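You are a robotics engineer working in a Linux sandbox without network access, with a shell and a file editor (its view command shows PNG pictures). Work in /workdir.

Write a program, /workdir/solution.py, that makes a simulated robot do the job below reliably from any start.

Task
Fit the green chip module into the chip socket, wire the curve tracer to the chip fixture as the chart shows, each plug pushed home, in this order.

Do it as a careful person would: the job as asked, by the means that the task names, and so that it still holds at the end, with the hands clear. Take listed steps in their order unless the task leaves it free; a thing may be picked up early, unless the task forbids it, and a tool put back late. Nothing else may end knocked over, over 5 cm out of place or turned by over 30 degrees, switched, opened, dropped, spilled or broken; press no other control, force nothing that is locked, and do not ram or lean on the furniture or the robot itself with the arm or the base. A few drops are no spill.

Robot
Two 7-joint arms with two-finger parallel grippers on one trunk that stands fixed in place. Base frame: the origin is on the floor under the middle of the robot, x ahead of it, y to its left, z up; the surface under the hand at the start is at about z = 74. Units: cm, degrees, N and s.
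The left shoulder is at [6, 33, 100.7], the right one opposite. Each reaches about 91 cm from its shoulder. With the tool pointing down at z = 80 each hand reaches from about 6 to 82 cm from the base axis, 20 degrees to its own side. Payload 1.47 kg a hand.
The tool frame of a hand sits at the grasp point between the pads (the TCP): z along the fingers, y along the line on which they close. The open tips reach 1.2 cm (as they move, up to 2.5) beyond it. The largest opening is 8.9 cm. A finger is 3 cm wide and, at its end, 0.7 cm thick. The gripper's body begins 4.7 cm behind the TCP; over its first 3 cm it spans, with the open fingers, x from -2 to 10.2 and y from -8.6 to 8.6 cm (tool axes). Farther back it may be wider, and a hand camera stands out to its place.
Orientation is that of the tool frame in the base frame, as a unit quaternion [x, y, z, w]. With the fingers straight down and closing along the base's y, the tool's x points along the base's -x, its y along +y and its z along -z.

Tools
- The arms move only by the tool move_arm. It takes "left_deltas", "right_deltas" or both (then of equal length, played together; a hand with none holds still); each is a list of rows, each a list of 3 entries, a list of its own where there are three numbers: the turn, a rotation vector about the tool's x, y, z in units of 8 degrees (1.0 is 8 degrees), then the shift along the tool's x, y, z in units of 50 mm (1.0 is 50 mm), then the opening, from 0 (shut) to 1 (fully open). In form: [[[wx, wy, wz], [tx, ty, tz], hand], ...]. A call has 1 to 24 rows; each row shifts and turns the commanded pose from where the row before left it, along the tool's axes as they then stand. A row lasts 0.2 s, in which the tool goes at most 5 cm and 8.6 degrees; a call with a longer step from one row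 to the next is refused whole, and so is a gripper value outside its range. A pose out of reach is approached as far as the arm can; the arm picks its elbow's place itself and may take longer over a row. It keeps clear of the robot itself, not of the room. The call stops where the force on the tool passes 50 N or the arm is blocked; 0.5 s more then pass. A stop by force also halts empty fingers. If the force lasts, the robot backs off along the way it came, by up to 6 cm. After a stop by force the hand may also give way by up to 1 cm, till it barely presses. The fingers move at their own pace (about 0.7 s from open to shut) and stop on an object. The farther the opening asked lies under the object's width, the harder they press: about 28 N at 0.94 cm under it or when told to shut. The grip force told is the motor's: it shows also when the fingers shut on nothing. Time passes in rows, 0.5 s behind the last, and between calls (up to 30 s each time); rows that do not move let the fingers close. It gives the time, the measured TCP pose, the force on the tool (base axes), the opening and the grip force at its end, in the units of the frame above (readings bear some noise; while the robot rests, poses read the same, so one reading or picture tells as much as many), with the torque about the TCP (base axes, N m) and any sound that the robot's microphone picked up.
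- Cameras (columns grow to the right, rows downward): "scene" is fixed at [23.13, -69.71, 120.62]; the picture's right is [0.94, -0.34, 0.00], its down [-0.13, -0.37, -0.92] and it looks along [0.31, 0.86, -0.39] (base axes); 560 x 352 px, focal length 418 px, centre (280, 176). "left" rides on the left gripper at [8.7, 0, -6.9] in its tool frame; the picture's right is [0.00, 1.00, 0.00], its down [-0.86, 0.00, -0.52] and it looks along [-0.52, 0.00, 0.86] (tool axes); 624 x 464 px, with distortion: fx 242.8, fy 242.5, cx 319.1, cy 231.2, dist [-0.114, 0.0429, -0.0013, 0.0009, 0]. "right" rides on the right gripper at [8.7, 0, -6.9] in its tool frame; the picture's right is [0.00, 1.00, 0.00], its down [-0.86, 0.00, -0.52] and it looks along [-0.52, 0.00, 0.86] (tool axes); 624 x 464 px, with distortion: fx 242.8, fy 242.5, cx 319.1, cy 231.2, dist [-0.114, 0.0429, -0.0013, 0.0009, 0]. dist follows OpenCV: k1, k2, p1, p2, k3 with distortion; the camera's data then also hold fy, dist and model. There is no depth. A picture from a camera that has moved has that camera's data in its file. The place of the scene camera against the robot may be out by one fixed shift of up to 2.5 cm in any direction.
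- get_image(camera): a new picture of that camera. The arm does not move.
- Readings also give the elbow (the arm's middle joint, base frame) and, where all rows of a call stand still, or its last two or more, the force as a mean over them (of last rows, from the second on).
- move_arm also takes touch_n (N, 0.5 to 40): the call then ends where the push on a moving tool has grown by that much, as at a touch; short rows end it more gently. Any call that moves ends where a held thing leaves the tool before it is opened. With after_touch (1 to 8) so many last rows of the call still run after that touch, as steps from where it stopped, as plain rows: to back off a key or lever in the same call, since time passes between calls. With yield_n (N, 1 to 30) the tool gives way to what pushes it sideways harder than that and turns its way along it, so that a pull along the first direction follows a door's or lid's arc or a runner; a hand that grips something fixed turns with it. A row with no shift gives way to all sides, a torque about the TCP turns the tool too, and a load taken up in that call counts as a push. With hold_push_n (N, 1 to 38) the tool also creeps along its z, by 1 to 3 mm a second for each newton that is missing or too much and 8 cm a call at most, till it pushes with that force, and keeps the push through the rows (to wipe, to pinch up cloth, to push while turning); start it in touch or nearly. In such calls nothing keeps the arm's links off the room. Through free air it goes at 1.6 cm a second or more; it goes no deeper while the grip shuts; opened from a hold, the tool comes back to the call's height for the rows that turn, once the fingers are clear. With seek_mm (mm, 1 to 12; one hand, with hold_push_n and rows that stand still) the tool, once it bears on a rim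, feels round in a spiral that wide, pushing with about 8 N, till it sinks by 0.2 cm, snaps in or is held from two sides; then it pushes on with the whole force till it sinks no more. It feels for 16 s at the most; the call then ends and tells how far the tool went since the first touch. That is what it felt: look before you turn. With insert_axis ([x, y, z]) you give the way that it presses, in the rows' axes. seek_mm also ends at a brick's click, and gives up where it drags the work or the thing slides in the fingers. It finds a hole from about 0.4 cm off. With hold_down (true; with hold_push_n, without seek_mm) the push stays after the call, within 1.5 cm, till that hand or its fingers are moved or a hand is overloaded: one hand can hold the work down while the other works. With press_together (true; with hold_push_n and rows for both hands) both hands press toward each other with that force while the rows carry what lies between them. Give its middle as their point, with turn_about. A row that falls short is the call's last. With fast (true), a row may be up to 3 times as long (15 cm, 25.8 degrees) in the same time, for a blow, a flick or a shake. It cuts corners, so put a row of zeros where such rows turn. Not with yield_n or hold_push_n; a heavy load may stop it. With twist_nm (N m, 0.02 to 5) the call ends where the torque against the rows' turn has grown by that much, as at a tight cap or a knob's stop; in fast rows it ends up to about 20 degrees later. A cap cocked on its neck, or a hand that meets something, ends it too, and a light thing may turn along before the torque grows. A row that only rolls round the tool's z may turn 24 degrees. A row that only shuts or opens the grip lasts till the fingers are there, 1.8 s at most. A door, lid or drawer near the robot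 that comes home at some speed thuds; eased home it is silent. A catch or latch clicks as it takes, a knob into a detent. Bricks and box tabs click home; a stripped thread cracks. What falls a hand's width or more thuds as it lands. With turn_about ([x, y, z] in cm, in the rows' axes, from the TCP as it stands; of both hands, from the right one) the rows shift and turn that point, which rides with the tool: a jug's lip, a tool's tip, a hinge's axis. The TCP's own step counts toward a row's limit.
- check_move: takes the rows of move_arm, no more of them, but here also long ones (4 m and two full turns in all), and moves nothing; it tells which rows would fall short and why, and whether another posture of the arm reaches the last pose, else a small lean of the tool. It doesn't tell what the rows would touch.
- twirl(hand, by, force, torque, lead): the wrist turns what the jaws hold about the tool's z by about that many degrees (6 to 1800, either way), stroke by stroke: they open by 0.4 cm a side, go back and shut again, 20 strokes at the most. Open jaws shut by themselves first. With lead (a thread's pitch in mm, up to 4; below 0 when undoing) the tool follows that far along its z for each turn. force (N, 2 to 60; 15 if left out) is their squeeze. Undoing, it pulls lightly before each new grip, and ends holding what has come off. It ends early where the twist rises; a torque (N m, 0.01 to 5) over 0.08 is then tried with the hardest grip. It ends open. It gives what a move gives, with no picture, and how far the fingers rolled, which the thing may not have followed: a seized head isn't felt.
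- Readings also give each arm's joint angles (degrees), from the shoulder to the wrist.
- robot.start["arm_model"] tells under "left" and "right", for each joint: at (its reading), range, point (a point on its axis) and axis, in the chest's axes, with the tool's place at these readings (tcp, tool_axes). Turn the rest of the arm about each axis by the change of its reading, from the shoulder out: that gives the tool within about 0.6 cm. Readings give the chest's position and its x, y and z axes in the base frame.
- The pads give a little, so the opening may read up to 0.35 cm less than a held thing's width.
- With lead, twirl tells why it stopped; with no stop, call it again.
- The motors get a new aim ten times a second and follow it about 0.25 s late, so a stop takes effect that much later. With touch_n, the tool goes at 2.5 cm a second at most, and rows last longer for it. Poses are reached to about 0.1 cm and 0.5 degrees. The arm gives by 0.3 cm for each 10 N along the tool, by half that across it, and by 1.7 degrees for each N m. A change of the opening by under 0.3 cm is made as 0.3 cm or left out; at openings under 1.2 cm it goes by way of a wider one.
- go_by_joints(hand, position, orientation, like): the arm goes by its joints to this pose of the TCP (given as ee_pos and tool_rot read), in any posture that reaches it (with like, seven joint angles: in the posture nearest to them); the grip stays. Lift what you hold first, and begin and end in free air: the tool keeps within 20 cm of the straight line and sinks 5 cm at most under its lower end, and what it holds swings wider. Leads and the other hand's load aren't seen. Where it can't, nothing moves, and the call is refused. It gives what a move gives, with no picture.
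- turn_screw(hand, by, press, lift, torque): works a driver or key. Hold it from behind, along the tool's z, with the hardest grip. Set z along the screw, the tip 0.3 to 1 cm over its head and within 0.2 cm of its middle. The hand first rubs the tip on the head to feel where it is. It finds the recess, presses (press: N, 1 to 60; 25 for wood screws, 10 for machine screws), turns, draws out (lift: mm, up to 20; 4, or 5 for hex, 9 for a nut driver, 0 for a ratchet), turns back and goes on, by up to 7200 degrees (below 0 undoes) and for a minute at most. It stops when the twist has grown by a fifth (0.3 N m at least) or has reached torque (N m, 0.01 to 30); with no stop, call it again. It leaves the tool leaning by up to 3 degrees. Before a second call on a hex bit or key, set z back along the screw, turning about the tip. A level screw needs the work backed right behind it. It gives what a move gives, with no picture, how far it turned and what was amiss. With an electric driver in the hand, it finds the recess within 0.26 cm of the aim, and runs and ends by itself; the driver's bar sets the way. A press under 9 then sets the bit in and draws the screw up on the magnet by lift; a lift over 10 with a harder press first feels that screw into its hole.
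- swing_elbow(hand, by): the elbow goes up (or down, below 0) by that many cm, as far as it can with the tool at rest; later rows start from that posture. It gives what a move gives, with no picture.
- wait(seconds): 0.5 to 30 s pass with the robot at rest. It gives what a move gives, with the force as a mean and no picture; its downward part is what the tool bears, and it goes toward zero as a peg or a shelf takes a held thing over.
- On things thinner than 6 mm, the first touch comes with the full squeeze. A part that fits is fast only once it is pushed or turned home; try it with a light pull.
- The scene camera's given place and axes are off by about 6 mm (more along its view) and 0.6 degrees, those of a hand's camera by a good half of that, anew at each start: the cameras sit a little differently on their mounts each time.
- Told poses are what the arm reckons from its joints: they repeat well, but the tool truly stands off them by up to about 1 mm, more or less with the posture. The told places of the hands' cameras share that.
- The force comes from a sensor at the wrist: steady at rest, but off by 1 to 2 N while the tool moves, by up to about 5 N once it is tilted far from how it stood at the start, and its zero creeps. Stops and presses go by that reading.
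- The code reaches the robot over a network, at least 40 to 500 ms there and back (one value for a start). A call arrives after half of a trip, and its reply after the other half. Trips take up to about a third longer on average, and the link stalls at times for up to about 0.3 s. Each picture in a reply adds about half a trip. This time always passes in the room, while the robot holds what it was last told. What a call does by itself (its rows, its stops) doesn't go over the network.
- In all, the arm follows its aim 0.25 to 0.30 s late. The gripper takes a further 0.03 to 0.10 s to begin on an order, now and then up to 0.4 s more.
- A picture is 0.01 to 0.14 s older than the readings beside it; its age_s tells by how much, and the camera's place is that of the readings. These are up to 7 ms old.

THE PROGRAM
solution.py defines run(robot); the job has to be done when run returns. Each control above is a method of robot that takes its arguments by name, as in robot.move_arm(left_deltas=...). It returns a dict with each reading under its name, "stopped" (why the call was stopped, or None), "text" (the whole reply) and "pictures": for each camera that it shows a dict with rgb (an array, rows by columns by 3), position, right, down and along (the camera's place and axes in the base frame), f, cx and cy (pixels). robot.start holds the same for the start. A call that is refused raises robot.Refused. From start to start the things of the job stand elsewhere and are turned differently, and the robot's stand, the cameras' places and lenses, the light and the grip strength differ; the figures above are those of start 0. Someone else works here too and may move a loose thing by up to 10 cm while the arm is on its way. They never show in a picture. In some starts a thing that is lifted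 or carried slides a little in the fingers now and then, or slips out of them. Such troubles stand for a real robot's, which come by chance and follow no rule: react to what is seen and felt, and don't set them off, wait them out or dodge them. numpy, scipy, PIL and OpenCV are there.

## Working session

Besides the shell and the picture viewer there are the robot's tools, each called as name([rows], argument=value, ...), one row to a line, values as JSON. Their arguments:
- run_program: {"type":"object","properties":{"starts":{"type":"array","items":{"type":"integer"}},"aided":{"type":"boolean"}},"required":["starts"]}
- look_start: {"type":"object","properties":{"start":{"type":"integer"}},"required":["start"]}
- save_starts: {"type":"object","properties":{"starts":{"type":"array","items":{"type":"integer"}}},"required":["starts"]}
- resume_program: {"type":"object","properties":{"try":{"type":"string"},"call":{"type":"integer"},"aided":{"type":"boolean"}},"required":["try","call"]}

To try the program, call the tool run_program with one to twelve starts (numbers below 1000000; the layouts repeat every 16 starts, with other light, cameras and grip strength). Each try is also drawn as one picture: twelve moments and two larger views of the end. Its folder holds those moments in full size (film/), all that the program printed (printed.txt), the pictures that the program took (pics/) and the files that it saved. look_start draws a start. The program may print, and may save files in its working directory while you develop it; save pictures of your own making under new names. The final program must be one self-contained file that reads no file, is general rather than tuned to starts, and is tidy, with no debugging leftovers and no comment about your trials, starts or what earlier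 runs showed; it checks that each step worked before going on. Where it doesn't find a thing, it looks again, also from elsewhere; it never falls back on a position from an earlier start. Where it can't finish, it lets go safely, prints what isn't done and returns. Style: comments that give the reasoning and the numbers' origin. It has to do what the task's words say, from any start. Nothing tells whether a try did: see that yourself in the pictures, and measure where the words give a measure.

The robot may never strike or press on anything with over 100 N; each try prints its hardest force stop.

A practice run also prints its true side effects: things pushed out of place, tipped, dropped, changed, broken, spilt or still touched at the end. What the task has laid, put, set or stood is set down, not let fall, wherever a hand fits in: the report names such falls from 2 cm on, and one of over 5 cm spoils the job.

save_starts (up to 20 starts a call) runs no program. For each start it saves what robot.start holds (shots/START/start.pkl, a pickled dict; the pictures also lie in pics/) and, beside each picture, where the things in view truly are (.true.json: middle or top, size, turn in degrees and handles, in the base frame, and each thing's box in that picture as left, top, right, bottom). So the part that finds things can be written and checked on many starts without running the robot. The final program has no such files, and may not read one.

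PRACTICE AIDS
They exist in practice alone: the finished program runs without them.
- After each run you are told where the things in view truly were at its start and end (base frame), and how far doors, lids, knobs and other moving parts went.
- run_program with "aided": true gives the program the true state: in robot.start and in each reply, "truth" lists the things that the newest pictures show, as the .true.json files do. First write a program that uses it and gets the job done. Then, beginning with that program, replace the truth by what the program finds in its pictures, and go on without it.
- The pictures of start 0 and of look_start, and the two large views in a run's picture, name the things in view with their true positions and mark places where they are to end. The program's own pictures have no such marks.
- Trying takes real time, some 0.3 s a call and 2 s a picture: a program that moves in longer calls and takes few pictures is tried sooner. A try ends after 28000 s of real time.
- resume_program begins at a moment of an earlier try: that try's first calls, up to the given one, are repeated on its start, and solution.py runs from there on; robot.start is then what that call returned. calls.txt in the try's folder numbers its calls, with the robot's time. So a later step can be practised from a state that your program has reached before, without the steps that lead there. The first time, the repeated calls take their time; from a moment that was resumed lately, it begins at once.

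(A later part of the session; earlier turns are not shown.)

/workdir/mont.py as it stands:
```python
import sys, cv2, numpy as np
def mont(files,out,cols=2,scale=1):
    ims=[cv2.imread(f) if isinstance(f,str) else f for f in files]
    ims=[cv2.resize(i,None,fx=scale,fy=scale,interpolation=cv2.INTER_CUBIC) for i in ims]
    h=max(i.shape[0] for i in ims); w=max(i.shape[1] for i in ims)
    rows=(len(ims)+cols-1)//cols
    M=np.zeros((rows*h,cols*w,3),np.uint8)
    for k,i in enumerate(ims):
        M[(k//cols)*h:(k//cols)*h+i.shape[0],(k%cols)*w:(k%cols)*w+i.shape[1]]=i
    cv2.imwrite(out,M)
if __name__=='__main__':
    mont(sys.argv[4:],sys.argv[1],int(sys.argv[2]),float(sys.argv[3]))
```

```bash
cd /workdir; cat src/50_job.py
```

```text
# ---------------------------------------------------------------- the job
TRAVEL = 87.0  # TCP height at which the fingertips clear the boxes and the fitted module
GRIP_BACK = 0.6  # the TCP behind the barrel's middle: the pads then stop 0.6 short of the panel
PIN_TIP = 3.0  # the pin's tip ahead of the barrel's middle
PIN = 1.5
STIFFNESS = 20.0  # N per cm of push asked, arm and pads together
TUG = 6.0  # N: more than a lead drags with, less than pulls a plug out or moves a box


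class Grasp:
    """A way to take hold. `square` grasps are exact enough to fit the thing without setting it down."""

    def __init__(self, cost, position, angles, opening, square=False, along=0.0):
        self.cost, self.position, self.angles = cost, position, angles
        self.opening, self.square, self.along = opening, square, along


class Job:
    def __init__(self, robot):
        self.robot = robot
        readings = dict(robot.start)
        self.hands = self.left, self.right = [Hand(robot, readings, n) for n in ("left", "right")]
        self.boxes = self.tracer, self.fixture = make_boxes()
        self.wiring = None
        self.failed = []  # grasps that came to nothing, so that they are not simply repeated

    # ------------------------------------------------------------ getting about
    def hand_at(self, box):
        return self.left if box is self.tracer else self.right

    def travel(self, hand, position, *angles, **options):
        """Up, across and down to a pose, after the other hand has made way."""
        other = self.right if hand is self.left else self.left
        lacking = 32 - hand.side * (position[1] - other.position[1])
        if lacking > 1:
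            aside = at_height(other.position - [0, hand.side * lacking, 0], max(other.position[2], 95))
            other.move((at_height(other.position, aside[2]),), (aside,))
        height = max(TRAVEL, position[2])
        poses = [(at_height(hand.position, TRAVEL),)] if hand.position[2] < TRAVEL - 1 else []
        poses += [(at_height(position, height), *angles)]
        poses += [(position,)] if position[2] < height else []
        if hand.move(*poses, **options) or hand.readings["stopped"]:
            return not hand.readings["stopped"]
        hand.unwind(at_height(position, height + 5), *angles)
        return hand.move((position, *angles), **options)

    def lookout(self, hand, offset=(0, 0)):
        """A picture from 32 cm above the hand's half of the table in front of the boxes."""
        box = self.tracer if hand is self.left else self.fixture
        position = box.point(offset[0] - 11, offset[1] + 8 * hand.side, 25.5)
        hand.opening = min(hand.opening, 2.2)
        if np.linalg.norm(hand.position - position) > 1 or abs(hand.angles[0]) > 3:
            self.travel(hand, position, 0)
        if not -165 < hand.last_joint < -90:
            hand.unwind(position, 0)
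        return hand.look()

    def table_view(self, view, height=AXIS):
        return TopView(view, self.boxes, at_height(view.origin + [8, 0, 0], height), (48, 64))

    def search(self, hand):
        """Pictures from ever more places, for as long as the caller wants another."""
        other = self.right if hand is self.left else self.left
        for viewer, offset in ((hand, (0, 0)), (hand, (3, 17 * hand.side)), (hand, (-4, -18 * hand.side)),
                               (other, (0, 0)), (hand, (14, 19 * hand.side)), (hand, (-8, 8 * hand.side)),
                               (other, (3, 17 * other.side)), (other, (14, 19 * other.side))):
            yield self.lookout(viewer, offset)

    def clearance(self, position, angles, opening):
        """How far the gripper would stay from the boxes, the chart and the plugs in their jacks."""
        points = position + gripper_points(opening) @ tool(*angles).T
        gaps = [box.distance(points) for box in self.boxes]
        # The chart's foot is 12.5 cm behind the tracer's face, and it leans away.
        gaps.append(12.0 + 0.5 * (points[:, 2] - TABLE) - self.tracer.local(points)[:, 0])
        module = np.abs(self.fixture.local(points) - [SOCKET_BACK, 0, 0]) - [2.2, 1.8, 10.2]
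        gaps.append(module.max(1))
        for box in self.boxes:
            for index in box.plugged:
                column = np.abs(box.local(points) - [-2.3, box.offsets[index], 0])
                gaps.append((column - [2.3, 0.7, box.jack_height + 0.7]).max(1))
        return np.min(gaps)

    # ------------------------------------------------------------ first look
    def get_bearings(self):
        """Finds both boxes, calibrates both hand cameras on them and reads the chart."""
        for hand, y in ((self.right, -14.0), (self.left, 26.0)):
            hand.grip(0)
            hand.unwind([36.0, y, 96.0], 0, 35)
        faces = {box: self.locate(self.hand_at(box), box) for box in self.boxes}
        for x, y, z in ((-6, -8, 33), (-3, -16, 31), (-9, 0, 35), (0, -10, 29)):
            self.travel(self.right, self.fixture.point(x, y, z), 0, 45)
            self.wiring = read_chart(self.right.look(), faces[self.fixture], self.fixture)
            if self.wiring:
                print("Chart:", ", ".join(f"{c} to jack {j + 1}" for c, j in self.wiring))
                return
        raise Stuck("the chart could not be read")

    def locate(self, hand, box):
        """Finds a box and calibrates the hand's camera. Returns a near view of the box's face."""
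        start = hand.position
        for offset in ((0, 0, 0), (4, -12, 0), (4, 10, 0), (10, 0, -3), (-4, 0, 4)):
            if any(offset):
                self.travel(hand, start + offset, 0, 35)
            views, tip = [hand.look()], hand.position + hand.axes @ FINGERTIP
            box.pose = search_box(views[0], box)
            if box.pose is None:
                continue
            for x, y, z, pitch in ((-8.5, 0, 14, 35), (-7.5, 5 * hand.side, 13, 0), (-11, 8 * hand.side, 25.5, 0)):
                self.travel(hand, box.point(x, y, z), 0, pitch)
                views.append(hand.look())
            hand.fingers, tip_pixel = finger_outline(views)
            for view in views:
                hand.mask(view)
            miss = calibrate(views, box, tip, tip_pixel)
            note(box.name, box.pose, "mount", hand.mount[:3], np.degrees(hand.mount[3:]), "miss", miss)
            if miss < 0.5 and len(find_rings(views[1], box)) == len(box.offsets):
                return views[1]
            hand.mount[:] = 0
        raise Stuck(f"the {box.name} was not found")

    # ------------------------------------------------------------ handling in general
    def choose(self, grasps):
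        """The cheapest grasp that has room, or None."""
        def cost(grasp):
            return grasp.cost + 1.5 * sum(np.linalg.norm(grasp.position - old.position) < 0.6
                                          and abs(wrap(grasp.angles[0] - old.angles[0])) < 20
                                          for old in self.failed)

        for grasp in sorted(grasps, key=cost):
            if self.clearance(grasp.position, grasp.angles, grasp.opening) > 0.3:
                return grasp
        return None

    def take(self, hand, grasp, widths):
        """Goes down and shuts the fingers. True if they hold something of the expected width."""
        hand.opening = grasp.opening
        self.travel(hand, grasp.position + 2.2 * UP, *grasp.angles)
        hand.shift(grasp.position + 1.3 * UP - hand.position)
        hand.shift(grasp.position - hand.position, touch=4)
        short = hand.position[2] - grasp.position[2]
        if short < 0.4:
            hand.grip(0)
            note("took", grasp.position, grasp.angles, "short %.2f width %.2f" % (short, hand.width))
            if widths[0] <= hand.width <= widths[1]:
                grasp.square &= short < 0.2
                grasp.position = hand.position
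                return True
            hand.grip(grasp.opening)
        self.failed.append(grasp)
        return False

    def set_down(self, hand, grasp, position, *angles):
        """Carries what the hand holds to a place on the table, and lets go there."""
        low = grasp.position[2]
        high = low + 5 if self.clearance(at_height(hand.position, low), angles, 2.2) > 5 else TRAVEL - 2
        hand.move((at_height(hand.position, max(high, hand.position[2])),),
                  (at_height(position, high), *angles), touch=TUG)
        hand.move((at_height(hand.position, low + 1.2),), touch=TUG)
        hand.shift((low - 0.1 - hand.position[2]) * UP, touch=3)
        hand.grip(grasp.opening)

    def free_spot(self, top, pose, side, anchor=None):
        """The nearest bare place for a plug, well off the boxes and the table's edge."""
        poses = spread([*pose[:2], 90 * side], np.arange(-24, 24.1, 1.5), [0])
        points = np.c_[poses[:, :2], np.full(len(poses), AXIS)]
        cost = np.linalg.norm(poses[:, :2] - pose[:2], axis=1)
        cost += 300 * (1 - top.means(top.bare, block(-4, 4, -2.4, 2.4, 0.2), poses))
        cost += 30 * (1 - top.means(top.bare, block(-6, 6, -5, 5, 0.4), poses))
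        cost += 100 * (np.min([box.distance(points) for box in self.boxes], 0) < 9.5)
        cost += 100 * (self.fixture.local(points)[:, 0] > -2)
        if anchor is not None:
            cost += 100 * (np.linalg.norm(points - anchor, axis=1) > 42)  # the cord is 49 cm long
        return poses[np.argmin(cost)]

    def rake(self, hand, points):
        """Draws a thing away from a box with the shut fingers, by the first point they can reach."""
        for point in points:
            box = min(self.boxes, key=lambda b: b.distance(point))
            gap = box.distance(point)
            out = np.array([box.distance(point + 0.1 * axis) - gap for axis in np.eye(3)]) * [1, 1, 0]
            out /= np.linalg.norm(out) + 1e-9
            for roll in range(20, 46, 5):
                angles = (bearing(out) - 90 * hand.side, 0, -roll * hand.side)
                # The lowest edge of the slanted fingertips comes down between box and thing.
                edge = at_height(point + out * (max(gap - 1.7, 1.5) - gap), TABLE + 0.08)
                position = edge - tool(*angles) @ [0, 0.7 * hand.side, finger_reach(0)]
                if gap > 0.6 and self.clearance(position, angles, 0) > 0.2:
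                    note("rake", point, "gap", gap, angles)
                    hand.opening = 0
                    self.travel(hand, position + 2 * UP, *angles)
                    hand.shift(position - hand.position, touch=4)
                    hand.shift(out * (6.2 - box.distance(edge + UP)), speed=0.5, touch=12)
                    hand.shift(1.5 * UP - 0.5 * out)
                    return True
        return False

    # ------------------------------------------------------------ the chip module
    def chip_grasps(self, top, pose):
        clutter = 1 - top.bare
        cv2.fillConvexPoly(clutter, np.round(top.patch.cell(
            block(-2.2, 2.2, -1.6, 1.6, 9)[[0, 1, 3, 2]] @ turn("z", pose[2]).T[:2] + at_height(pose, 0)
        )).astype(np.int32), 0)
        for twist in range(0, 360, 15):
            yaw, askew = pose[2] + twist, twist % 90 != 0
            width = np.abs(heading(twist)[:2]) @ CHIP[1::-1]
            opening = width + 1.2
            # The tips stay 0.8 above the module's foot, to clear the socket's rim (and any cord).
            position = at_height(pose, TABLE + 0.8 + finger_reach(width))
            touched = top.means(clutter, both_sides(-1.5, 1.5, width / 2 + 0.3, opening / 2 + 0.8),
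                                [*pose[:2], yaw])[0]
            cost = (3 * askew + 0.5 * (twist % 180 != 0) + 4 * touched
                    + abs(wrap(-yaw, -10) - 80) / 150)
            yield Grasp(cost, position, (yaw, 0, 0), opening, not askew, twist)

    def hover(self, hand, pose, yaw, height, lift=0.0):
        """A fine top view of a thing from just above, where the fingers do not yet hide it."""
        self.travel(hand, at_height(pose, TRAVEL + lift) + lift / 4 * heading(yaw), yaw, 0, 0)
        return TopView(hand.look(), self.boxes, at_height(pose, height), (28, 28), 0.06)

    def chip_seated(self):
        """Looks down on the socket. True if the module sits in it, squarely and at full depth."""
        middle = self.fixture.point(SOCKET_BACK, 0, self.fixture.height + CHIP[2] / 2)
        self.travel(self.right, at_height(middle, 95), self.fixture.yaw)
        view = self.right.look()
        top = TopView(view, [], at_height(middle, middle[2] + CHIP[2] / 2), (12, 12), 0.05)
        green, start = top.maps["green"], [*middle[:2], self.fixture.yaw]
        pose, score = top.fit([(green, border(CHIP[:2] / 2, -0.3, 0), 1.0),
                               (green, border(CHIP[:2] / 2, 0.3, 0.6), -1.0)],
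                              spread(start, np.arange(-3, 4) * 0.2, [0]))
        note("chip seated?", score, pose - start)
        return score > 0.3 and np.hypot(*(pose - start)[:2]) < 0.5, view

    def fit_chip(self):
        hand, middle = self.right, TABLE + CHIP[2] / 2
        for _ in range(8):
            seated, view = self.chip_seated()
            if seated:
                return
            socket = find_socket(view, self.fixture)
            socket = self.fixture.point(SOCKET_BACK, 0, 0) if socket is None else at_height(socket, 0)
            for view in self.search(hand):
                wide = self.table_view(view, middle)
                pose = find_chip(wide)
                if pose is not None:
                    break
            else:
                raise Stuck("the chip module was not found")
            grasp = self.choose(self.chip_grasps(wide, pose))
            top = self.hover(hand, pose, grasp.angles[0] if grasp else -90, middle, 2)
            pose = find_chip(top)
            note("chip", pose, "socket", self.fixture.local(socket))
            if pose is None:
                continue
            grasp = self.choose(self.chip_grasps(top, pose))
            if grasp is None:
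                self.rake(hand, [at_height(pose, middle)])
            elif not grasp.square:
                if self.take(hand, grasp, (2.3, 4.5)):
                    self.set_down(hand, grasp, self.free_spot(wide, pose, -1), -60)
            elif self.take(hand, grasp, np.array([-0.3, 0.15]) + grasp.opening - 1.2):
                self.seat_chip(hand, grasp, socket)
        raise Stuck("the chip module is not in its socket")

    def seat_chip(self, hand, grasp, socket):
        width = hand.width
        seat = at_height(socket, grasp.position[2] + self.fixture.height)
        yaw = self.fixture.yaw - grasp.along % 180
        above = seat[2] + 2.0
        hand.move((at_height(hand.position, above),), (at_height(seat, above), yaw), speed=3)
        if abs(hand.width - width) > 0.3:
            return
        hand.move((seat + 1.3 * UP, yaw))
        hand.shift(seat + 0.9 * UP - hand.position)
        hand.shift(seat - 0.3 * UP - hand.position, touch=3)
        note("chip touch", hand.position - seat)
        if hand.position[2] > seat[2] + 0.25:
            hand.hold(4, hold_push_n=8, seek_mm=5)
            note("chip seek", hand.position - seat)
        if hand.position[2] > seat[2] + 0.25:
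            hand.shift(2 * UP)
            self.set_down(hand, grasp, grasp.position, *grasp.angles)
            return
        # Let go, then press it home with the shut fingertips on its top.
        hand.shift(max(hand.force[2], 0) / 33 * UP)
        hand.grip(grasp.opening)
        hand.shift(2.5 * UP)
        hand.grip(0)
        hand.shift(-2.5 * UP, touch=4)
        hand.shift(-0.8 * UP, speed=0.2)
        note("chip pressed", hand.position - seat, hand.force)

    # ------------------------------------------------------------ the leads
    def clutter(self, top, colour, pose):
        """Maps of what is not this plug: cords and all, and things too thick to reach over."""
        local = (top.patch.points - at_height(pose, 0)) @ turn("z", pose[2])
        own = (np.abs(local[..., 1]) < 0.85) & (np.abs(local[..., 0]) < 3.4)
        other = np.max([m * ~own if name in (colour, "black") else m for name, m in top.maps.items()], 0)
        other = cv2.morphologyEx((other > 0.55).astype(np.float32), cv2.MORPH_OPEN, np.ones((2, 2)))
        return other, cv2.morphologyEx(other, cv2.MORPH_OPEN, disc(0.8 / top.patch.step))

    def plug_grasps(self, hand, top, colour, pose):
        """All ways to pinch the plug: square on the barrel, awkwardly on it, or by its cord."""
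        anything, thick = self.clutter(top, colour, pose)

        def covered(values, points, at=pose):
            return top.means(values, points, at)[0]

        def awkward(yaw):  # headings near the last joint's end stop, or a long way round
            turned = wrap(hand.side * yaw, -50)
            return 10.0 * (not -12 < turned < 285) + 0.3 * (turned > 200)

        for opening in (2.2, 1.8):
            edge = opening / 2 + 0.75
            if covered(anything, block(-2.2, 1.4, -edge, edge)) < 0.01:
                position = at_height(pose, AXIS + 2.05) - GRIP_BACK * heading(pose[2])
                yield Grasp(2.2 - opening + awkward(pose[2]), position, (pose[2], 0, 0), opening, True)
            for back in (GRIP_BACK, -0.3, 1.4, -1.2, 2.0, -2.0):
                pads = block(-back - 1.6, -back + 1.6, -edge, edge)
                cords = covered(anything, pads)
                across = covered(anything, block(-back - 1.6, -back + 1.6, -0.5, 0.5))
                mess = 2 * cords + 25 * across + 40 * covered(thick, pads)
                for roll in (0, 6, -6, 12, -12):
                    # The lower tip stays just off the table, or off the cords that lie under it.
                    room = BARREL / 2 - (0.35 if cords > 0.01 else 0.1)
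                    depth = room - (opening / 2 + 0.7) * abs(np.sin(np.radians(roll)))
                    for yaw in (pose[2], pose[2] + 180):
                        axes = tool(yaw, 0, roll)
                        position = (at_height(pose, AXIS) - back * heading(pose[2])
                                    - (finger_reach(opening) - max(depth, 0.15)) * axes[:, 2])
                        cost = (1.2 + mess + awkward(yaw) + 0.2 * abs(back - GRIP_BACK) + abs(roll) / 30
                                + 5 * max(0.15 - depth, 0) + 0.3 * (yaw != pose[2]) + 0.5 * (2.2 - opening))
                        yield Grasp(cost, position, (yaw, 0, roll), opening, False, back)
        for count, spot in enumerate(follow_cord(top, colour, pose)[2:14], 5):
            anything, _ = self.clutter(top, colour, spot)
            if covered(anything, block(-1.8, 1.8, -1.7, 1.7), spot) < 0.01:
                position = at_height(spot, TABLE + 0.03 + finger_reach(1.8))
                for yaw in (spot[2], spot[2] + 180):
                    yield Grasp(2.6 + count / 20 + awkward(yaw), position, (yaw, 0, 0), 1.8, False, count)

    def pick_plug(self, hand, wide, colour, pose, keep=True):
        """Returns the grasp if the hand now holds the plug squarely. Otherwise (and without `keep`)
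        it brings the plug to a better place, or tries to, and returns None."""
        hand.opening = 2.2
        yaw = pose[2] if -12 < wrap(hand.side * pose[2], -50) < 285 else pose[2] + 180
        top = self.hover(hand, pose, yaw, AXIS, 0)
        near = [p for p in find_plugs(top, colour) if np.hypot(*(p - pose)[:2]) < 11]
        note(colour, "wide", pose, "near", near)
        if not near:
            self.phantoms.append(pose)
            return None
        pose, rough = min(near, key=lambda p: np.hypot(*(p - pose)[:2])), pose
        if np.hypot(*(pose - rough)[:2]) > 2.5:
            return None
        grasp = self.choose(self.plug_grasps(hand, top, colour, pose))
        note("grasp", None if grasp is None else vars(grasp))
        point = at_height(pose, AXIS)
        cramped = min(box.distance(point) for box in self.boxes) < 5.5
        if grasp is None or (cramped and grasp.cost > 2.6):
            points = [point - s * heading(pose[2]) for s in (0, 1.5, -1.5)]
            points += [at_height(spot, AXIS) for spot in follow_cord(top, colour, pose)[1:8]]
            if self.rake(hand, points) or grasp is None:
                return None
        if grasp.along > 3:
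            # Drawn on by its cord, the plug slides to the free place where the cord was taken.
            if self.take(hand, grasp, (0, 0.6)):
                behind = grasp.position - point
                behind *= np.array([1, 1, 0]) * (grasp.along + 1) / np.hypot(*behind[:2])
                hand.shift(1.5 * UP, touch=TUG)
                while self.clearance(hand.position + behind, grasp.angles, 1.8) < 1 and behind @ behind < 900:
                    behind -= heading(self.fixture.yaw)
                hand.shift(behind, touch=TUG)
                hand.shift(-1.2 * UP, touch=3)
                hand.grip(1.8)
            return None
        if not self.take(hand, grasp, (1.0, 1.35)):
            return None
        if grasp.square and keep:
            return grasp
        anchor = next((box.jack(i) for box in self.boxes for i, c in box.plugged.items() if c == colour), None)
        spot = self.free_spot(wide, pose, hand.side, anchor)
        self.set_down(hand, grasp, at_height(spot, 0) - grasp.along * heading(spot[2]),
                      spot[2] + grasp.angles[0] - pose[2], 0, 0)
        return None

    def loose_plugs(self, top, colour):
        return [pose for pose in find_plugs(top, colour)
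                if all(np.hypot(*(pose - old)[:2]) > 0.7 for old in self.phantoms)]

    def make_room(self, box, index, colour):
        """Moves other leads' plugs from under a jack, where they could not be reached later."""
        hand = self.hand_at(box)
        for _ in range(4):
            wide = self.table_view(self.lookout(hand))
            done = {colour} | set(self.fixture.plugged.values())
            under = [(other, pose) for other in COLOURS if other not in done
                     for pose in self.loose_plugs(wide, other)
                     if np.all(np.abs(box.local(at_height(pose, 0))[:2] - [0, box.offsets[index]]) < [7, 5])]
            if not under:
                break
            self.pick_plug(hand, wide, *under[0], keep=False)

    def connect(self, box, index, colour):
        """Puts a plug of this colour into a jack."""
        hand = self.hand_at(box)
        self.phantoms, self.failed = [], []
        self.make_room(box, index, colour)
        for _ in range(14):
            for view in self.search(hand):
                wide = self.table_view(view)
                plugs = self.loose_plugs(wide, colour)
                if plugs:
                    break
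            else:
                raise Stuck(f"no loose {colour} plug was found")
            pose = max(plugs, key=lambda p: hand.side * p[1])
            grasp = self.pick_plug(hand, wide, colour, pose)
            if grasp is None:
                continue
            if self.insert(hand, grasp, box, index):
                box.plugged[index] = colour
                self.lookout(hand)
                return
            if hand.width > 0.8:
                spot = self.free_spot(wide, np.r_[box.point(-12, box.offsets[index], 0)[:2], 0], hand.side)
                self.set_down(hand, grasp, spot, spot[2], 0, 0)
        raise Stuck(f"the {colour} plug is not in the {box.name}")

    def insert(self, hand, grasp, box, index):
        """Carries the held plug to its jack and pushes it home. True if it snapped in."""
        tip = np.array([-GRIP_BACK - PIN_TIP, 0, grasp.position[2] - AXIS])

        def to(depth):
            """The shift that brings the pin's tip on the jack's axis, this far past the panel."""
            return box.jack(index) + depth * heading(box.yaw) - hand.position - hand.axes @ tip

        def depth():
            return -to(0) @ heading(box.yaw)

        # From a little aside the fingers do not hide the jack, and the box may have been nudged.
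        sighting = box.point(-7.5, box.offsets[index] - 5 * hand.side, 12.5)
        self.travel(hand, hand.position)
        if not hand.move((at_height(hand.position, sighting[2]),), (sighting, box.yaw, 0, 0), touch=TUG):
            note("carry stopped", hand.force)
            return False
        before = box.pose.copy()
        found = relocate_box(hand.look(), box)
        note("sighted", found, box.pose - before)
        if not 1.0 < hand.width < 1.35:
            return False
        hand.move((at_height(hand.position + to(-2.6), sighting[2] - 2), box.yaw), (hand.position + to(-2.6),), speed=2)
        for stand_off in (-1.5, -0.6):
            hand.shift(to(stand_off))
        note("aim error", to(depth()))
        hand.shift(to(1.0), speed=0.2, touch=4)
        ahead = heading(box.yaw)
        note("touch at %.2f" % depth(), to(depth()))
        home = hand.heard("snap")
        if not home and depth() < 0.9:
            hand.hold(4, hold_push_n=8, seek_mm=5, insert_axis=[-1, 0, 0])
            home = hand.heard("snap")
            note("seek to %.2f" % depth(), to(depth()))
        while not home and 0.3 < depth() < PIN + 0.6 and -hand.force @ ahead < 21:
            hand.shift(0.3 * ahead, speed=0.1)
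            home = hand.heard("snap")
        note("home", home, "depth %.2f force %.1f" % (depth(), -hand.force @ ahead), to(depth()))
        hand.shift(min(hand.force @ ahead, 0) / STIFFNESS * ahead)
        if home:
            note("unloaded depth %.2f" % depth(), to(depth()))
            hand.grip(2.2)
        else:
            hand.shift(to(-2.5), speed=0.5)
        return home

    def wire(self):
        for colour, jack in self.wiring:
            self.connect(self.tracer, COLOURS.index(colour), colour)
            self.connect(self.fixture, jack, colour)


def run(robot):
    job = Job(robot)
    try:
        job.get_bearings()
        job.fit_chip()
        job.wire()
        print("Done.")
    except Stuck as trouble:
        print("Not finished:", trouble)
```

```bash
cd /workdir; cat src/10_geometry.py src/20_boxes.py
```

```text
import cv2
import numpy as np
from scipy.optimize import least_squares, linear_sum_assignment
from scipy.spatial.transform import Rotation

# ---------------------------------------------------------------- geometry
UP = np.array([0.0, 0.0, 1.0])
DOWN = np.diag([-1.0, 1.0, -1.0])  # tool axes: fingers down, closing along y
TABLE = 74.0


def turn(axis, degrees):
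    return Rotation.from_euler(axis, degrees, degrees=True).as_matrix()


def tool(yaw, pitch=0.0, roll=0.0):
    """Tool axes for a heading. The heading is where the tool's -x points, as does a held pin.

    Pitch swings the fingers toward the heading, roll swings them to its left.
    """
    return turn("z", yaw) @ turn("x", roll) @ turn("y", -pitch) @ DOWN


def heading(yaw):
    return turn("z", yaw)[:, 0]


def bearing(vector):
    return float(np.degrees(np.arctan2(vector[1], vector[0])))


def wrap(degrees, low=-180.0):
    return (degrees - low) % 360.0 + low


def at_height(point, z):
    return np.array([point[0], point[1], z], float)


def disc(diameter):
    size = int(round(diameter)) | 1
    return cv2.getStructuringElement(cv2.MORPH_ELLIPSE, (size, size))


def peak(score):
    """Column and row of a map's maximum, refined by a parabola, and its value."""
    row, col = np.unravel_index(np.argmax(score), score.shape)

    def refine(line, i):
        if not 0 < i < len(line) - 1:
            return float(i)
        a, b, c = line[i - 1:i + 2]
        return i + 0.5 * (a - c) / min(a - 2 * b + c, -1e-9)

    return refine(score[row], col), refine(score[:, col], row), float(score[row, col])


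class View:
    """A hand camera's picture with its pose. `mount` (shift, turn) corrects the told pose."""

    def __init__(self, picture, mount):
        self.rgb, self.mount = picture["rgb"], mount
        self.told_origin = np.array(picture["position"], float)
        self.told_axes = np.array([picture[k] for k in ("right", "down", "along")], float).T
        self.focal = np.array([picture["f"], picture.get("fy", picture["f"])])
        self.centre = np.array([picture["cx"], picture["cy"]])
        self.dist = np.array(picture.get("dist", [0.0] * 5), float)
        self.clear = np.ones(self.rgb.shape[:2], np.float32)  # 0 where the gripper is in the way
        # The table is white and fills most of a picture, so it gives the white balance.
        pixels = self.rgb[:260:3, ::3].reshape(-1, 3).astype(np.float32)
        pale = pixels[pixels.min(1) >= np.percentile(pixels.min(1), 70)]
        self.image = self.rgb.astype(np.float32) / np.median(pale, axis=0)

    @property
    def origin(self):
        return self.told_origin + self.told_axes @ self.mount[:3]

    @property
    def axes(self):
        return self.told_axes @ Rotation.from_rotvec(self.mount[3:]).as_matrix()

    def project(self, points):
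        local = (np.asarray(points) - self.origin) @ self.axes
        depth = np.maximum(local[..., 2], 1e-3)
        x, y = np.clip(local[..., 0] / depth, -3, 3), np.clip(local[..., 1] / depth, -3, 3)
        k1, k2, p1, p2, k3 = self.dist
        r2 = x * x + y * y
        radial = 1 + r2 * (k1 + r2 * (k2 + r2 * k3))
        bent = [x * radial + 2 * p1 * x * y + p2 * (r2 + 2 * x * x),
                y * radial + 2 * p2 * x * y + p1 * (r2 + 2 * y * y)]
        return np.stack(bent, -1) * self.focal + self.centre

    def sample(self, points, image=None):
        """Colours (or values of `image`) at a 2D array of points; 0 outside the picture."""
        pixels = self.project(points).astype(np.float32)
        return cv2.remap(self.image if image is None else image, pixels, None, cv2.INTER_LINEAR)

    def sees(self, points):
        return self.sample(points, self.clear) > 0.99


class Patch:
    """A grid of points on a plane, for looking at that plane head-on in centimetres."""

    def __init__(self, middle, across, down, width, height, step):
        self.across, self.down, self.step = np.asarray(across, float), np.asarray(down, float), step
        self.half = np.array([round(width / 2 / step), round(height / 2 / step)])
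        self.middle = np.asarray(middle, float)
        self.u, self.v = np.meshgrid(*[np.arange(-n, n + 1) * step for n in self.half])
        self.points = self.middle + self.u[..., None] * self.across + self.v[..., None] * self.down

    def point(self, col, row):
        u, v = (np.array([col, row]) - self.half) * self.step
        return self.middle + u * self.across + v * self.down

    def cell(self, points):
        offset = np.asarray(points) - self.middle
        return np.stack([offset @ self.across, offset @ self.down], -1) / self.step + self.half


def level_patch(middle, width, height, step, yaw=0.0):
    return Patch(middle, heading(yaw), heading(yaw + 90), width, height, step)


# ---------------------------------------------------------------- colours
HUES = {"red": 1.0, "yellow": 48.0, "green": 135.0, "blue": 222.0}  # after white balance
COLOURS = ("red", "yellow", "green", "blue", "black")  # the tracer's jacks, left to right


def colour_maps(image, shade=1.0):
    """For each lead colour a map that runs from 0 (not it) to 1 (fully it).

    The plastics are about 0.6 to 0.8 saturated and black reflects a quarter of what the table
    does, so 0.5 falls about where a blurred edge truly lies. `shade` is the local white level.
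    """
    hue, saturation, value = cv2.split(cv2.cvtColor(np.ascontiguousarray(image, np.float32),
                                                    cv2.COLOR_RGB2HSV))
    level = value / shade
    strength = np.clip((saturation - 0.1) / 0.48, 0, 1) * np.clip((level - 0.12) / 0.14, 0, 1)
    maps = {name: strength * np.clip((30 - np.abs(wrap(hue - centre))) / 12, 0, 1)
            for name, centre in HUES.items()}
    maps["black"] = np.clip((0.78 - level) / 0.5, 0, 1) * np.clip((0.5 - saturation) / 0.2, 0, 1)
    return maps


# ---------------------------------------------------------------- the two boxes
RING = 0.88  # outer radius of the ring round a jack


class Box:
    """An instrument with a row of jacks on its front. Its frame starts on the table under the
    middle of that face; x runs into the box, y to the left."""

    def __init__(self, name, jacks, pitch, jack_height, size, ring_colours=None):
        self.name, self.ring_colours = name, ring_colours
        self.offsets = ((jacks - 1) / 2 - np.arange(jacks)) * pitch
        self.jack_height = jack_height
        self.depth, self.length, self.height = size
        self.pose = None  # x, y, yaw
        self.plugged = {}  # jack index -> colour of the plug in it

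    @property
    def yaw(self):
        return self.pose[2]

    def point(self, x, y, z):
        local = np.stack(np.broadcast_arrays(x, y, z), -1).astype(float)
        return local @ turn("z", self.yaw).T + at_height(self.pose, TABLE)

    def local(self, points):
        return (np.asarray(points) - at_height(self.pose, TABLE)) @ turn("z", self.yaw)

    def jack(self, index):
        return self.point(0.0, self.offsets[index], self.jack_height)

    def distance(self, points):
        reach = np.array([self.depth, self.length, self.height]) / 2
        outside = np.abs(self.local(points) - reach * [1, 0, 1]) - reach
        return np.linalg.norm(np.maximum(outside, 0), axis=-1) + np.minimum(outside.max(-1), 0)

    def ring_image(self, image, index):
        """A map in which this jack's ring is bright and the panel round it dark."""
        if self.ring_colours is None:
            return image.min(-1)
        return -image.min(-1)


def search_box(view, box):
    """The pose of the box's row of rings in a picture that faces it, or None."""
    grid = level_patch([62.0, 8.0, TABLE + box.jack_height], 60, 110, 0.2)
    circle = [np.array([0, np.cos(a), np.sin(a)]) for a in np.arange(6) * np.pi / 3]
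    on = np.array([view.sample(grid.points + 0.6 * c) for c in circle])
    off = np.array([view.sample(grid.points + 1.2 * c) for c in circle])
    seen = view.sees(grid.points)
    if box.ring_colours is None:
        ring = np.sort(on.min(-1), 0)[1] - np.sort(off.min(-1), 0)[-2]
        scores = [np.clip(ring / 0.25, 0, 1) * seen] * len(box.offsets)
    else:
        ring = np.sort(off.min(-1), 0)[1] - np.sort(on.min(-1), 0)[-2]
        tint = colour_maps(on.mean(0), np.maximum(off.mean((0, -1)), 0.2))
        scores = [np.clip(ring / 0.12, 0, 1) * np.clip(2 * tint[c], 0, 1) * seen
                  for c in box.ring_colours]
    scores = [cv2.GaussianBlur(cv2.dilate(s.astype(np.float32), disc(3)), (0, 0), 0.8)
              for s in scores]
    best = (0.0, None)
    for yaw in np.arange(-25, 25.1, 1.0):
        total = 0
        for score, offset in zip(scores, box.offsets):
            shift = heading(yaw + 90)[:2] * offset / grid.step
            total = total + cv2.warpAffine(score, np.c_[np.eye(2), -shift], score.shape[::-1])
        col, row, value = peak(total / len(scores))
        if value > best[0]:
            best = (value, np.array([*grid.point(col, row)[:2], yaw]))
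    return best[1] if best[0] > 0.45 else None


def find_rings(view, box, reach=0.7):
    """[(jack index, pixel)] of the free rings seen within `reach` of where they are expected."""
    step = 0.04
    across = heading(box.yaw + 90)
    template = Patch([0, 0, 0], across, UP, 2.5, 2.5, step)
    radius = np.hypot(template.u, template.v)
    inner, outer = (radius > 0.42) & (radius < RING), (radius >= RING) & (radius < 1.25)
    kernel = (inner / inner.sum() - outer / outer.sum()).astype(np.float32)
    found = []
    for index in set(range(len(box.offsets))) - set(box.plugged):
        patch = Patch(box.jack(index), across, UP, 2.5 + 2 * reach, 2.5 + 2 * reach, step)
        image = box.ring_image(view.sample(patch.points), index)
        response = cv2.matchTemplate(image, kernel, cv2.TM_CCORR)
        col, row, contrast = peak(response)
        if not (0.5 < col < response.shape[1] - 1.5 and 0.5 < row < response.shape[0] - 1.5):
            continue
        window = np.s_[round(row):round(row) + len(kernel), round(col):round(col) + len(kernel)]
        used = inner | outer
        likeness = np.corrcoef(image[window][used], inner[used])[0, 1] if contrast > 0.05 else 0
        if likeness > 0.7 and view.sees(patch.points)[window][radius < 1.1].all():
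            centre = patch.point(col + template.half[0], row + template.half[1])
            found.append((index, view.project(centre)))
    return found


def ring_errors(view, box, rings):
    """How far the rings lie from where the box's pose puts them, in units of 0.3 pixels."""
    indices, pixels = zip(*rings)
    return (view.project(box.jack(list(indices))) - pixels).ravel() / 0.3


def relocate_box(view, box):
    """Brings the box's pose up to date from a picture. True if enough rings agreed on it."""
    before = box.pose.copy()
    for reach in (0.6, 1.5):
        rings = find_rings(view, box, reach)
        if len(rings) < 2:
            continue

        def errors(pose):
            box.pose = pose
            # The old pose only steadies what few rings leave open, the yaw above all.
            return np.r_[ring_errors(view, box, rings), (pose - before) / [1.0, 1.0, 0.7]]

        fit = least_squares(errors, before, loss="soft_l1", f_scale=2.0)
        box.pose = fit.x
        if np.percentile(np.abs(fit.fun[:-3]), 75) < 6:
            return True
        box.pose = before
    return False


# ---------------------------------------------------------------- camera calibration
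FINGERTIP = np.array([1.5, 0.0, 2.22])  # the shut fingers' edge nearest the camera, tool frame


def finger_outline(views):
    """Mask and tip pixel of the shut fingers: what stays black while the background changes."""
    light = np.max([v.image.mean(-1) for v in views], 0)
    _, labels = cv2.connectedComponents((light < 0.42).astype(np.uint8), connectivity=4)
    mask = labels == labels[330, round(views[0].centre[0])]
    mask = cv2.morphologyEx(mask.astype(np.uint8), cv2.MORPH_OPEN, np.ones((9, 15), np.uint8))
    top = np.flatnonzero(mask.any(1))[0]
    middle = round(np.flatnonzero(mask[top + 8]).mean())

    def edge(profile):
        """Where a profile that starts on the finger has risen half way to the background."""
        half = (profile[:3].mean() + np.median(profile[-5:])) / 2
        i = np.argmax(profile > half)
        return i - (profile[i] - half) / (profile[i] - profile[i - 1])

    across = light[top + 4:top + 14].mean(0)
    beside = np.r_[middle - 9:middle - 4, middle + 5:middle + 10]  # the pads leave a notch between
    column = middle + (edge(across[middle:middle + 22]) - edge(across[middle:middle - 22:-1])) / 2
    row = top + 8 - edge(light[top + 8:top - 10:-1][:, beside].mean(1))
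    return mask, np.array([column, row])


def calibrate(views, box, tip_point, tip_pixel):
    """Fits the camera's mount and the box's pose to the rings in several pictures.

    The rings from different places fix how the camera is turned; the fingertip (`tip_point`, as
    it stood in the first picture) and the rings' height fix where it sits. The priors are the
    stated spread of the mounts, 0.35 cm and 0.35 degrees. Returns the median miss in pixels.
    """
    mount = views[0].mount
    for reach in (1.0, 0.5):
        seen = [(v, find_rings(v, box, reach)) for v in views]
        seen = [(v, rings) for v, rings in seen if len(rings) >= 2]
        if len(seen) < 2:
            return np.inf

        def errors(x):
            mount[:], box.pose = x[:6], x[6:9]
            parts = []
            for (view, rings), slack in zip(seen, x[9:].reshape(-1, 3)):
                # The arm truly stands up to 0.1 cm off its reading, differently in each pose.
                view.mount = mount + np.r_[slack, 0, 0, 0]
                parts.append(ring_errors(view, box, rings))
                view.mount = mount
            return np.concatenate(parts + [(views[0].project(tip_point) - tip_pixel) / 0.5,
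                                           x[:3] / 0.35, x[3:6] / np.radians(0.35), x[9:] / 0.03])

        fit = least_squares(errors, np.r_[mount, box.pose, np.zeros(3 * len(seen))],
                            loss="soft_l1", f_scale=2.0, x_scale="jac")
        errors(fit.x)
    return 0.3 * np.median(np.abs(fit.fun[:2 * sum(len(rings) for _, rings in seen)]))


def make_boxes():
    """Measured on the equipment: jack count, pitch and height; depth, length and height."""
    return (Box("curve tracer", 5, 4.2, 4.13, (10.3, 23.8, 7.8), COLOURS),
            Box("chip fixture", 8, 3.3, 4.29, (10.2, 27.5, 8.2)))
```

```bash
cd /workdir; cat src/30_things.py; cat dev/strip_notes.py; cat dev/data.py
```

```text
# ---------------------------------------------------------------- things on the table
BARREL = 1.2  # a plug: 1.5 pin, 3.0 barrel of this diameter, 1.0 strain relief
AXIS = TABLE + BARREL / 2
CHIP = np.array([3.4, 2.6, 1.6])  # the module's green body
SOCKET = np.array([4.25, 3.45, 0.6])  # the socket's rim, outside
SOCKET_BACK = 3.8  # its middle, behind the fixture's face


def local_white(image, step, size):
    """The white level round each cell, with everything narrower than `size` closed over."""
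    level = cv2.GaussianBlur(image.max(-1), (0, 0), 0.1 / step)
    cells = round(size / step) | 1
    return np.maximum(cv2.morphologyEx(level, cv2.MORPH_CLOSE, np.ones((cells, cells))), 0.3)


def block(x0, x1, y0, y1, step=0.1):
    x, y = np.meshgrid(np.linspace(x0, x1, max(2, round((x1 - x0) / step) + 1)),
                       np.linspace(y0, y1, max(2, round((y1 - y0) / step) + 1)))
    return np.c_[x.ravel(), y.ravel()]


def both_sides(x0, x1, y0, y1):
    return np.r_[block(x0, x1, y0, y1), block(x0, x1, -y1, -y0)]


def border(half, near, far):
    """Points in a band from `near` to `far` outside a rectangle (negative: inside)."""
    (a, b), keep = half, 0.3
    return np.r_[both_sides(keep - a, a - keep, b + near, b + far),
                 both_sides(keep - b, b - keep, a + near, a + far)[:, ::-1]]


def spread(pose, shifts, turns):
    """Poses (x, y, yaw) on a grid round one."""
    return np.stack(np.meshgrid(shifts, shifts, turns), -1).reshape(-1, 3) + pose


class TopView:
    """A picture laid flat on a level plane, sorted into colours, with hidden parts left out."""

    def __init__(self, view, boxes, middle, size, step=0.1):
        self.view, self.patch = view, level_patch(middle, *size, step)
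        self.image = view.sample(self.patch.points)
        self.seen = view.sees(self.patch.points)
        for box in boxes:
            x, y, z = np.meshgrid([-0.2, box.depth + 30], np.array([-1, 1]) * (box.length / 2 + 0.2),
                                  [0, box.height + 0.1])
            self.hide(box.point(x, y, z).reshape(-1, 3))
            for index in box.plugged:
                x, y, z = np.meshgrid([0, -4.2], box.offsets[index] + np.array([-0.9, 0.9]),
                                      box.jack_height + np.array([-0.8, 0.8]))
                self.hide(box.point(x, y, z).reshape(-1, 3))
        shade = local_white(self.image, step, 2.6)
        self.maps = {name: m * self.seen for name, m in colour_maps(self.image, shade).items()}
        busy = np.max(list(self.maps.values()), 0)
        self.bare = (self.seen & (busy < 0.45) & (self.image.min(-1) > 0.3)).astype(np.float32)

    def hide(self, corners):
        eye = self.view.origin
        scale = (eye[2] - self.patch.middle[2]) / np.maximum(eye[2] - corners[:, 2], 0.5)
        cells = self.patch.cell(eye + (corners - eye) * scale[:, None])
        covered = np.zeros(self.seen.shape, np.uint8)
        cv2.fillConvexPoly(covered, cv2.convexHull(np.round(cells).astype(np.int32)), 1)
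        self.seen &= covered == 0

    def means(self, values, points, poses):
        """For each pose (x, y, yaw), the mean of a map over points given in that pose's frame."""
        poses = np.atleast_2d(poses)
        spin = np.exp(1j * np.radians(poses[:, 2:]))
        spots = (points @ [1, 1j]) * spin + (poses[:, :2] - self.patch.middle[:2]) @ [[1], [1j]]
        cells = np.stack([spots.real, spots.imag], -1) / self.patch.step + self.patch.half
        return cv2.remap(values, cells.astype(np.float32), None, cv2.INTER_LINEAR).mean(1)

    def fit(self, terms, poses):
        """The pose near the given ones where a shape, [(map, points, weight)], fits best."""
        for shift, angle in ((0.12, 4.0), (0.05, 1.5), (0.02, 0.5), (0, 0)):
            scores = sum(w * self.means(values, points, poses) for values, points, w in terms)
            best = poses[np.argmax(scores)]
            poses = spread(best, np.arange(-2, 3) * shift, np.arange(-2, 3) * angle)
        return best, scores.max()

    def blobs(self, values, diameter, level):
        """Middles of the places where a disc of this diameter is filled to this level."""
        kernel = disc(diameter / self.patch.step).astype(np.float32)
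        filled = cv2.filter2D(values, -1, kernel / kernel.sum())
        inside = (filled > level).astype(np.uint8)
        _, _, stats, middles = cv2.connectedComponentsWithStats(inside)
        return [self.patch.point(*middle) for stat, middle in zip(stats[1:], middles[1:])
                if stat[cv2.CC_STAT_AREA] * self.patch.step ** 2 < 14]

    def slant(self, pose):
        """How far an upright centimetre is spread along and across a thing at this pose."""
        sight = (at_height(pose, self.patch.middle[2]) - self.view.origin) @ turn("z", pose[2])
        return np.abs(sight[:2] / sight[2])


def find_plugs(top, colour):
    """Poses of the loose plugs of a colour, best first: the barrel's middle, the pin's heading."""
    own, found = top.maps[colour], []
    for middle in top.blobs(own, 0.9, 0.72):
        poses = spread([*middle[:2], 0], [-0.8, -0.4, 0, 0.4, 0.8], np.arange(0, 360, 12))
        half = np.array([1.5, 0.6])
        for _ in range(2):
            a, b = half
            pose, score = top.fit([(own, block(0.1 - a, a - 0.1, 0.05 - b, b - 0.05, 0.15), 1.0),
                                   (own, both_sides(-1.3, 1.3, b + 0.05, b + 0.45), -0.7),
                                   (own, block(a + 0.1, a + 0.9, -0.5, 0.5), -0.5),  # the bare pin
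                                   (own, both_sides(-a - 0.9, -a - 0.1, 0.45, 0.7), -0.3),
                                   (own, block(-a - 1.5, -a - 0.2, -0.1, 0.1), 0.4)], poses)
            along, across = top.slant(pose)
            half, poses = np.array([1.5 + 0.45 * along, 0.6 * np.hypot(1, across)]), pose[None]
        on_table = top.means(top.bare, border(half, 0.5, 2.0), pose)[0] > 0.3
        if score > 0.8 and on_table and all(np.hypot(*(pose - p)[:2]) > 1 for _, p in found):
            found.append((score, pose))
    return [pose for _, pose in sorted(found, key=lambda item: -item[0])]


def follow_cord(top, colour, plug):
    """Poses a centimetre apart along the cord behind a plug, each heading back toward it."""
    pose = np.r_[plug[:2] - 2.0 * heading(plug[2])[:2], plug[2]]
    line, path = block(-2.2, -0.3, -0.1, 0.1), []
    for _ in range(50):
        poses = spread(pose, [0], np.arange(-50, 51, 5))
        # Looking 2 cm ahead, and a liking for straight on, carry the search across other cords.
        cover = top.means(top.maps[colour], line, poses)
        best = np.argmax(cover - np.abs(poses[:, 2] - pose[2]) / 500)
        if cover[best] < 0.25:
            break
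        pose = poses[best] - np.r_[heading(poses[best, 2])[:2], 0]
        path.append(pose)
    return path


def find_chip(top):
    """The module's pose (yaw along its long side) in a top view at half its height, or None."""
    green, black = np.clip(1.25 * top.maps["green"], 0, 1), top.maps["black"]
    body = cv2.morphologyEx(np.clip(green + black, 0, 1), cv2.MORPH_CLOSE, disc(0.6 / top.patch.step))
    best = (0.9, None)
    for middle in top.blobs(body, 2.2, 0.8):
        for yaw in range(0, 180, 30):
            pose, shifts = np.array([*middle[:2], yaw]), np.arange(-2, 3) * 0.3
            for _ in range(2):
                half = (CHIP[:2] + CHIP[2] * top.slant(pose)) / 2
                inside, outside = border(half, -0.3, 0), border(half, 0, 0.3)
                pose, score = top.fit([(body, inside, 0.5), (green, inside, 0.5), (green, outside, -0.8),
                                       (body, outside, -0.2)], spread(pose, shifts, [-10, 0, 10]))
                shifts = [0]
            frame = top.means(green, inside, pose)[0]
            score += min(top.means(black, block(-1, 1, -0.7, 0.7), pose)[0], 0.5)  # the chip on it
            if score > best[0] and frame > 0.35:
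                best = (score, pose)
    return best[1]


def find_socket(view, fixture):
    """The socket's pose from above: a rectangle in the navy top that has no blue in it."""
    middle = fixture.point(SOCKET_BACK, 0, fixture.height + SOCKET[2] / 2)
    top = TopView(view, [], middle, (12, 12), 0.04)
    tint = (top.image[..., 2] - top.image[..., 0]) / (top.image[..., 2] + 0.05)
    plain = np.clip((0.42 - tint) / 0.3, 0, 1) * np.clip((0.6 - top.image[..., 2]) / 0.2, 0, 1)
    start = np.array([*middle[:2], fixture.yaw])
    half = (SOCKET[:2] + SOCKET[2] * top.slant(start)) / 2
    pose, score = top.fit([(plain, border(half, -0.3, 0), 1.0), (plain, border(half, 0, 0.3), -1.0)],
                          spread(start, np.arange(-4, 5) * 0.2, [0]))
    return pose if score > 0.35 else None


# ---------------------------------------------------------------- the chart
def chart_row(values, patch):
    """The two dots (cells) of the chart's line in one colour, or None."""
    small, large = (np.hypot(*np.mgrid[-14:15, -14:15]) * patch.step < r for r in (0.7, 1.6))
    halo = large & (np.hypot(*np.mgrid[-14:15, -14:15]) * patch.step > 1.2)
    roundness = cv2.filter2D(values, -1, (small / small.sum() - halo / halo.sum()).astype(np.float32))
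    dots = np.argwhere((roundness > 0.45) & (roundness == cv2.dilate(roundness, disc(11))))[:, ::-1]
    thick, best = cv2.dilate(values, disc(5)), (0.75, None)
    for left in dots:
        for right in dots:
            run, rise = (right - left) * patch.step
            if 14 < run < 27 and abs(rise) < 0.25 * run:
                cols, rows = np.round(np.linspace(left, right, 40)).astype(int).T
                beside = values[np.clip(rows + [[-7], [7]], 0, len(values) - 1), cols]
                score = (np.percentile(thick[rows, cols], 15) - beside.mean(1).max()
                         + min(roundness[left[1], left[0]], roundness[right[1], right[0]]))
                if score > best[0]:
                    best = (score, np.array([left, right], float))
    return best[1]


def read_chart(view, face_view, fixture):
    """[(colour, fixture jack index)] in the chart's order from the top, or None.

    Each row is a line in the lead's colour, from the tracer's jack of that colour to a digit.
    The fixture's jacks are numbered in the same type, so its face supplies the samples.
    """
    # The chart leans back by some 35 degrees, about 23 cm behind the fixture's face.
    patch = Patch(fixture.point(23, -5, 12), heading(-90), turn("y", 35) @ -UP, 80, 44, 0.12)
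    image = view.sample(patch.points)
    shade = local_white(image, patch.step, 3.2)
    rows = {name: chart_row(values * view.sees(patch.points), patch)
            for name, values in colour_maps(image, shade).items()}
    if any(row is None for row in rows.values()):
        return None
    order = sorted(rows, key=lambda name: rows[name][1, 1])
    down = (rows[order[-1]][1] - rows[order[0]][1]) / (len(order) - 1)
    ink, likeness = 1 - image.mean(-1) / shade, []
    for name in order:
        left, right = rows[name]
        # On the sheet a digit is 0.245 of the line's length past its end and rows are 0.172 of
        # it apart. Cut out at this scale, it is as large as those on the fixture at 0.05 cm.
        axes = np.c_[(right - left) / 240, down / 0.172 / 240]
        corner = right + 0.245 * (right - left) - axes @ [28, 28]
        digit = cv2.warpAffine(ink, np.c_[axes, corner], (57, 57),
                               flags=cv2.INTER_CUBIC | cv2.WARP_INVERSE_MAP)
        likeness.append([])
        for offset in fixture.offsets:
            sample = Patch(fixture.point(0, offset, fixture.jack_height + 2.1),
                           heading(fixture.yaw - 90), -UP, 1.7, 2.0, 0.05)
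            sample = cv2.GaussianBlur(face_view.sample(sample.points).min(-1), (0, 0), 1.0)
            likeness[-1].append(cv2.matchTemplate(digit, sample, cv2.TM_CCOEFF_NORMED).max())
    likeness = np.array(likeness)
    _, jacks = linear_sum_assignment(-likeness)
    if (jacks != likeness.argmax(1)).any() or likeness.max(1).min() < 0.75:
        return None
    return list(zip(order, jacks.tolist()))


import sys,re
sys.stdout.write(''.join(l for l in sys.stdin if not re.match(r'\s*note\(',l)))
import sys,glob,pickle,numpy as np,cv2,importlib.util,os
sys.path.insert(0,'/workdir')
from mont import mont
np.set_printoptions(precision=2,suppress=True,linewidth=200)
def load(parts='*'):
    ns={'__name__':'sol'}
    src=''.join(open(f).read() for f in sorted(glob.glob('/workdir/src/[0-8]*.py')))
    exec(compile(src,'/workdir/v/_all.py','exec'),ns); open('/workdir/v/_all.py','w').write(src)
    ns.pop('__name__'); return ns
RUNS={int(r.split('start')[1]):r for r in glob.glob('/workdir/runs/009_*')+glob.glob('/workdir/runs/010_*')}
def shot(s,name):
    f=glob.glob(f'{RUNS[s]}/snap_*_{name}.pkl')
    if not f: return None
    d=pickle.load(open(f[0],'rb')); return list(d['pictures'].values())[0],d['truth']
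def truth(s):
    T={}
    for f in sorted(glob.glob(f'{RUNS[s]}/snap_*.pkl')):
        for t in pickle.load(open(f,'rb'))['truth']:
            L=T.setdefault(t['name'],[]); c=np.array(t.get('centre',t.get('top')))
            if not any(np.linalg.norm(c-np.array(o.get('centre',o.get('top'))))<2 for o in L): L.append(t)
    return T
def u8(a): return np.clip(a*200,0,255).astype(np.uint8)[...,::-1].copy() if a.ndim==3 else cv2.cvtColor(np.clip(a*200,0,255).astype(np.uint8),cv2.COLOR_GRAY2BGR)
def scene(ns,s):
    tp,fp,mounts,masks=pickle.load(open('/workdir/v/cal.pkl','rb'))[s]
    tr,fx=ns['make_boxes'](); tr.pose=tp; fx.pose=fp
    def view(name):
        sh=shot(s,name)
        if sh is None: return None
        h='L' if 'L' in name else 'R'; v=ns['View'](sh[0],mounts[h]); v.clear=masks[h]; return v
    return tr,fx,view
def ticks(im,p,every=1):
    for a in np.arange(-60,61,every):
        c=int(round(a/p.step+p.half[0])); r=int(round(a/p.step+p.half[1])); n=10 if a%5==0 else 4
        if 0<=c<im.shape[1]: im[:n,c]=(255,0,255); im[::8,c]=(255,0,255) if a%5==0 else im[::8,c]
        if 0<=r<im.shape[0]: im[r,:n]=(255,0,255); im[r,::8]=(255,0,255) if a%5==0 else im[r,::8]
    return im
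```

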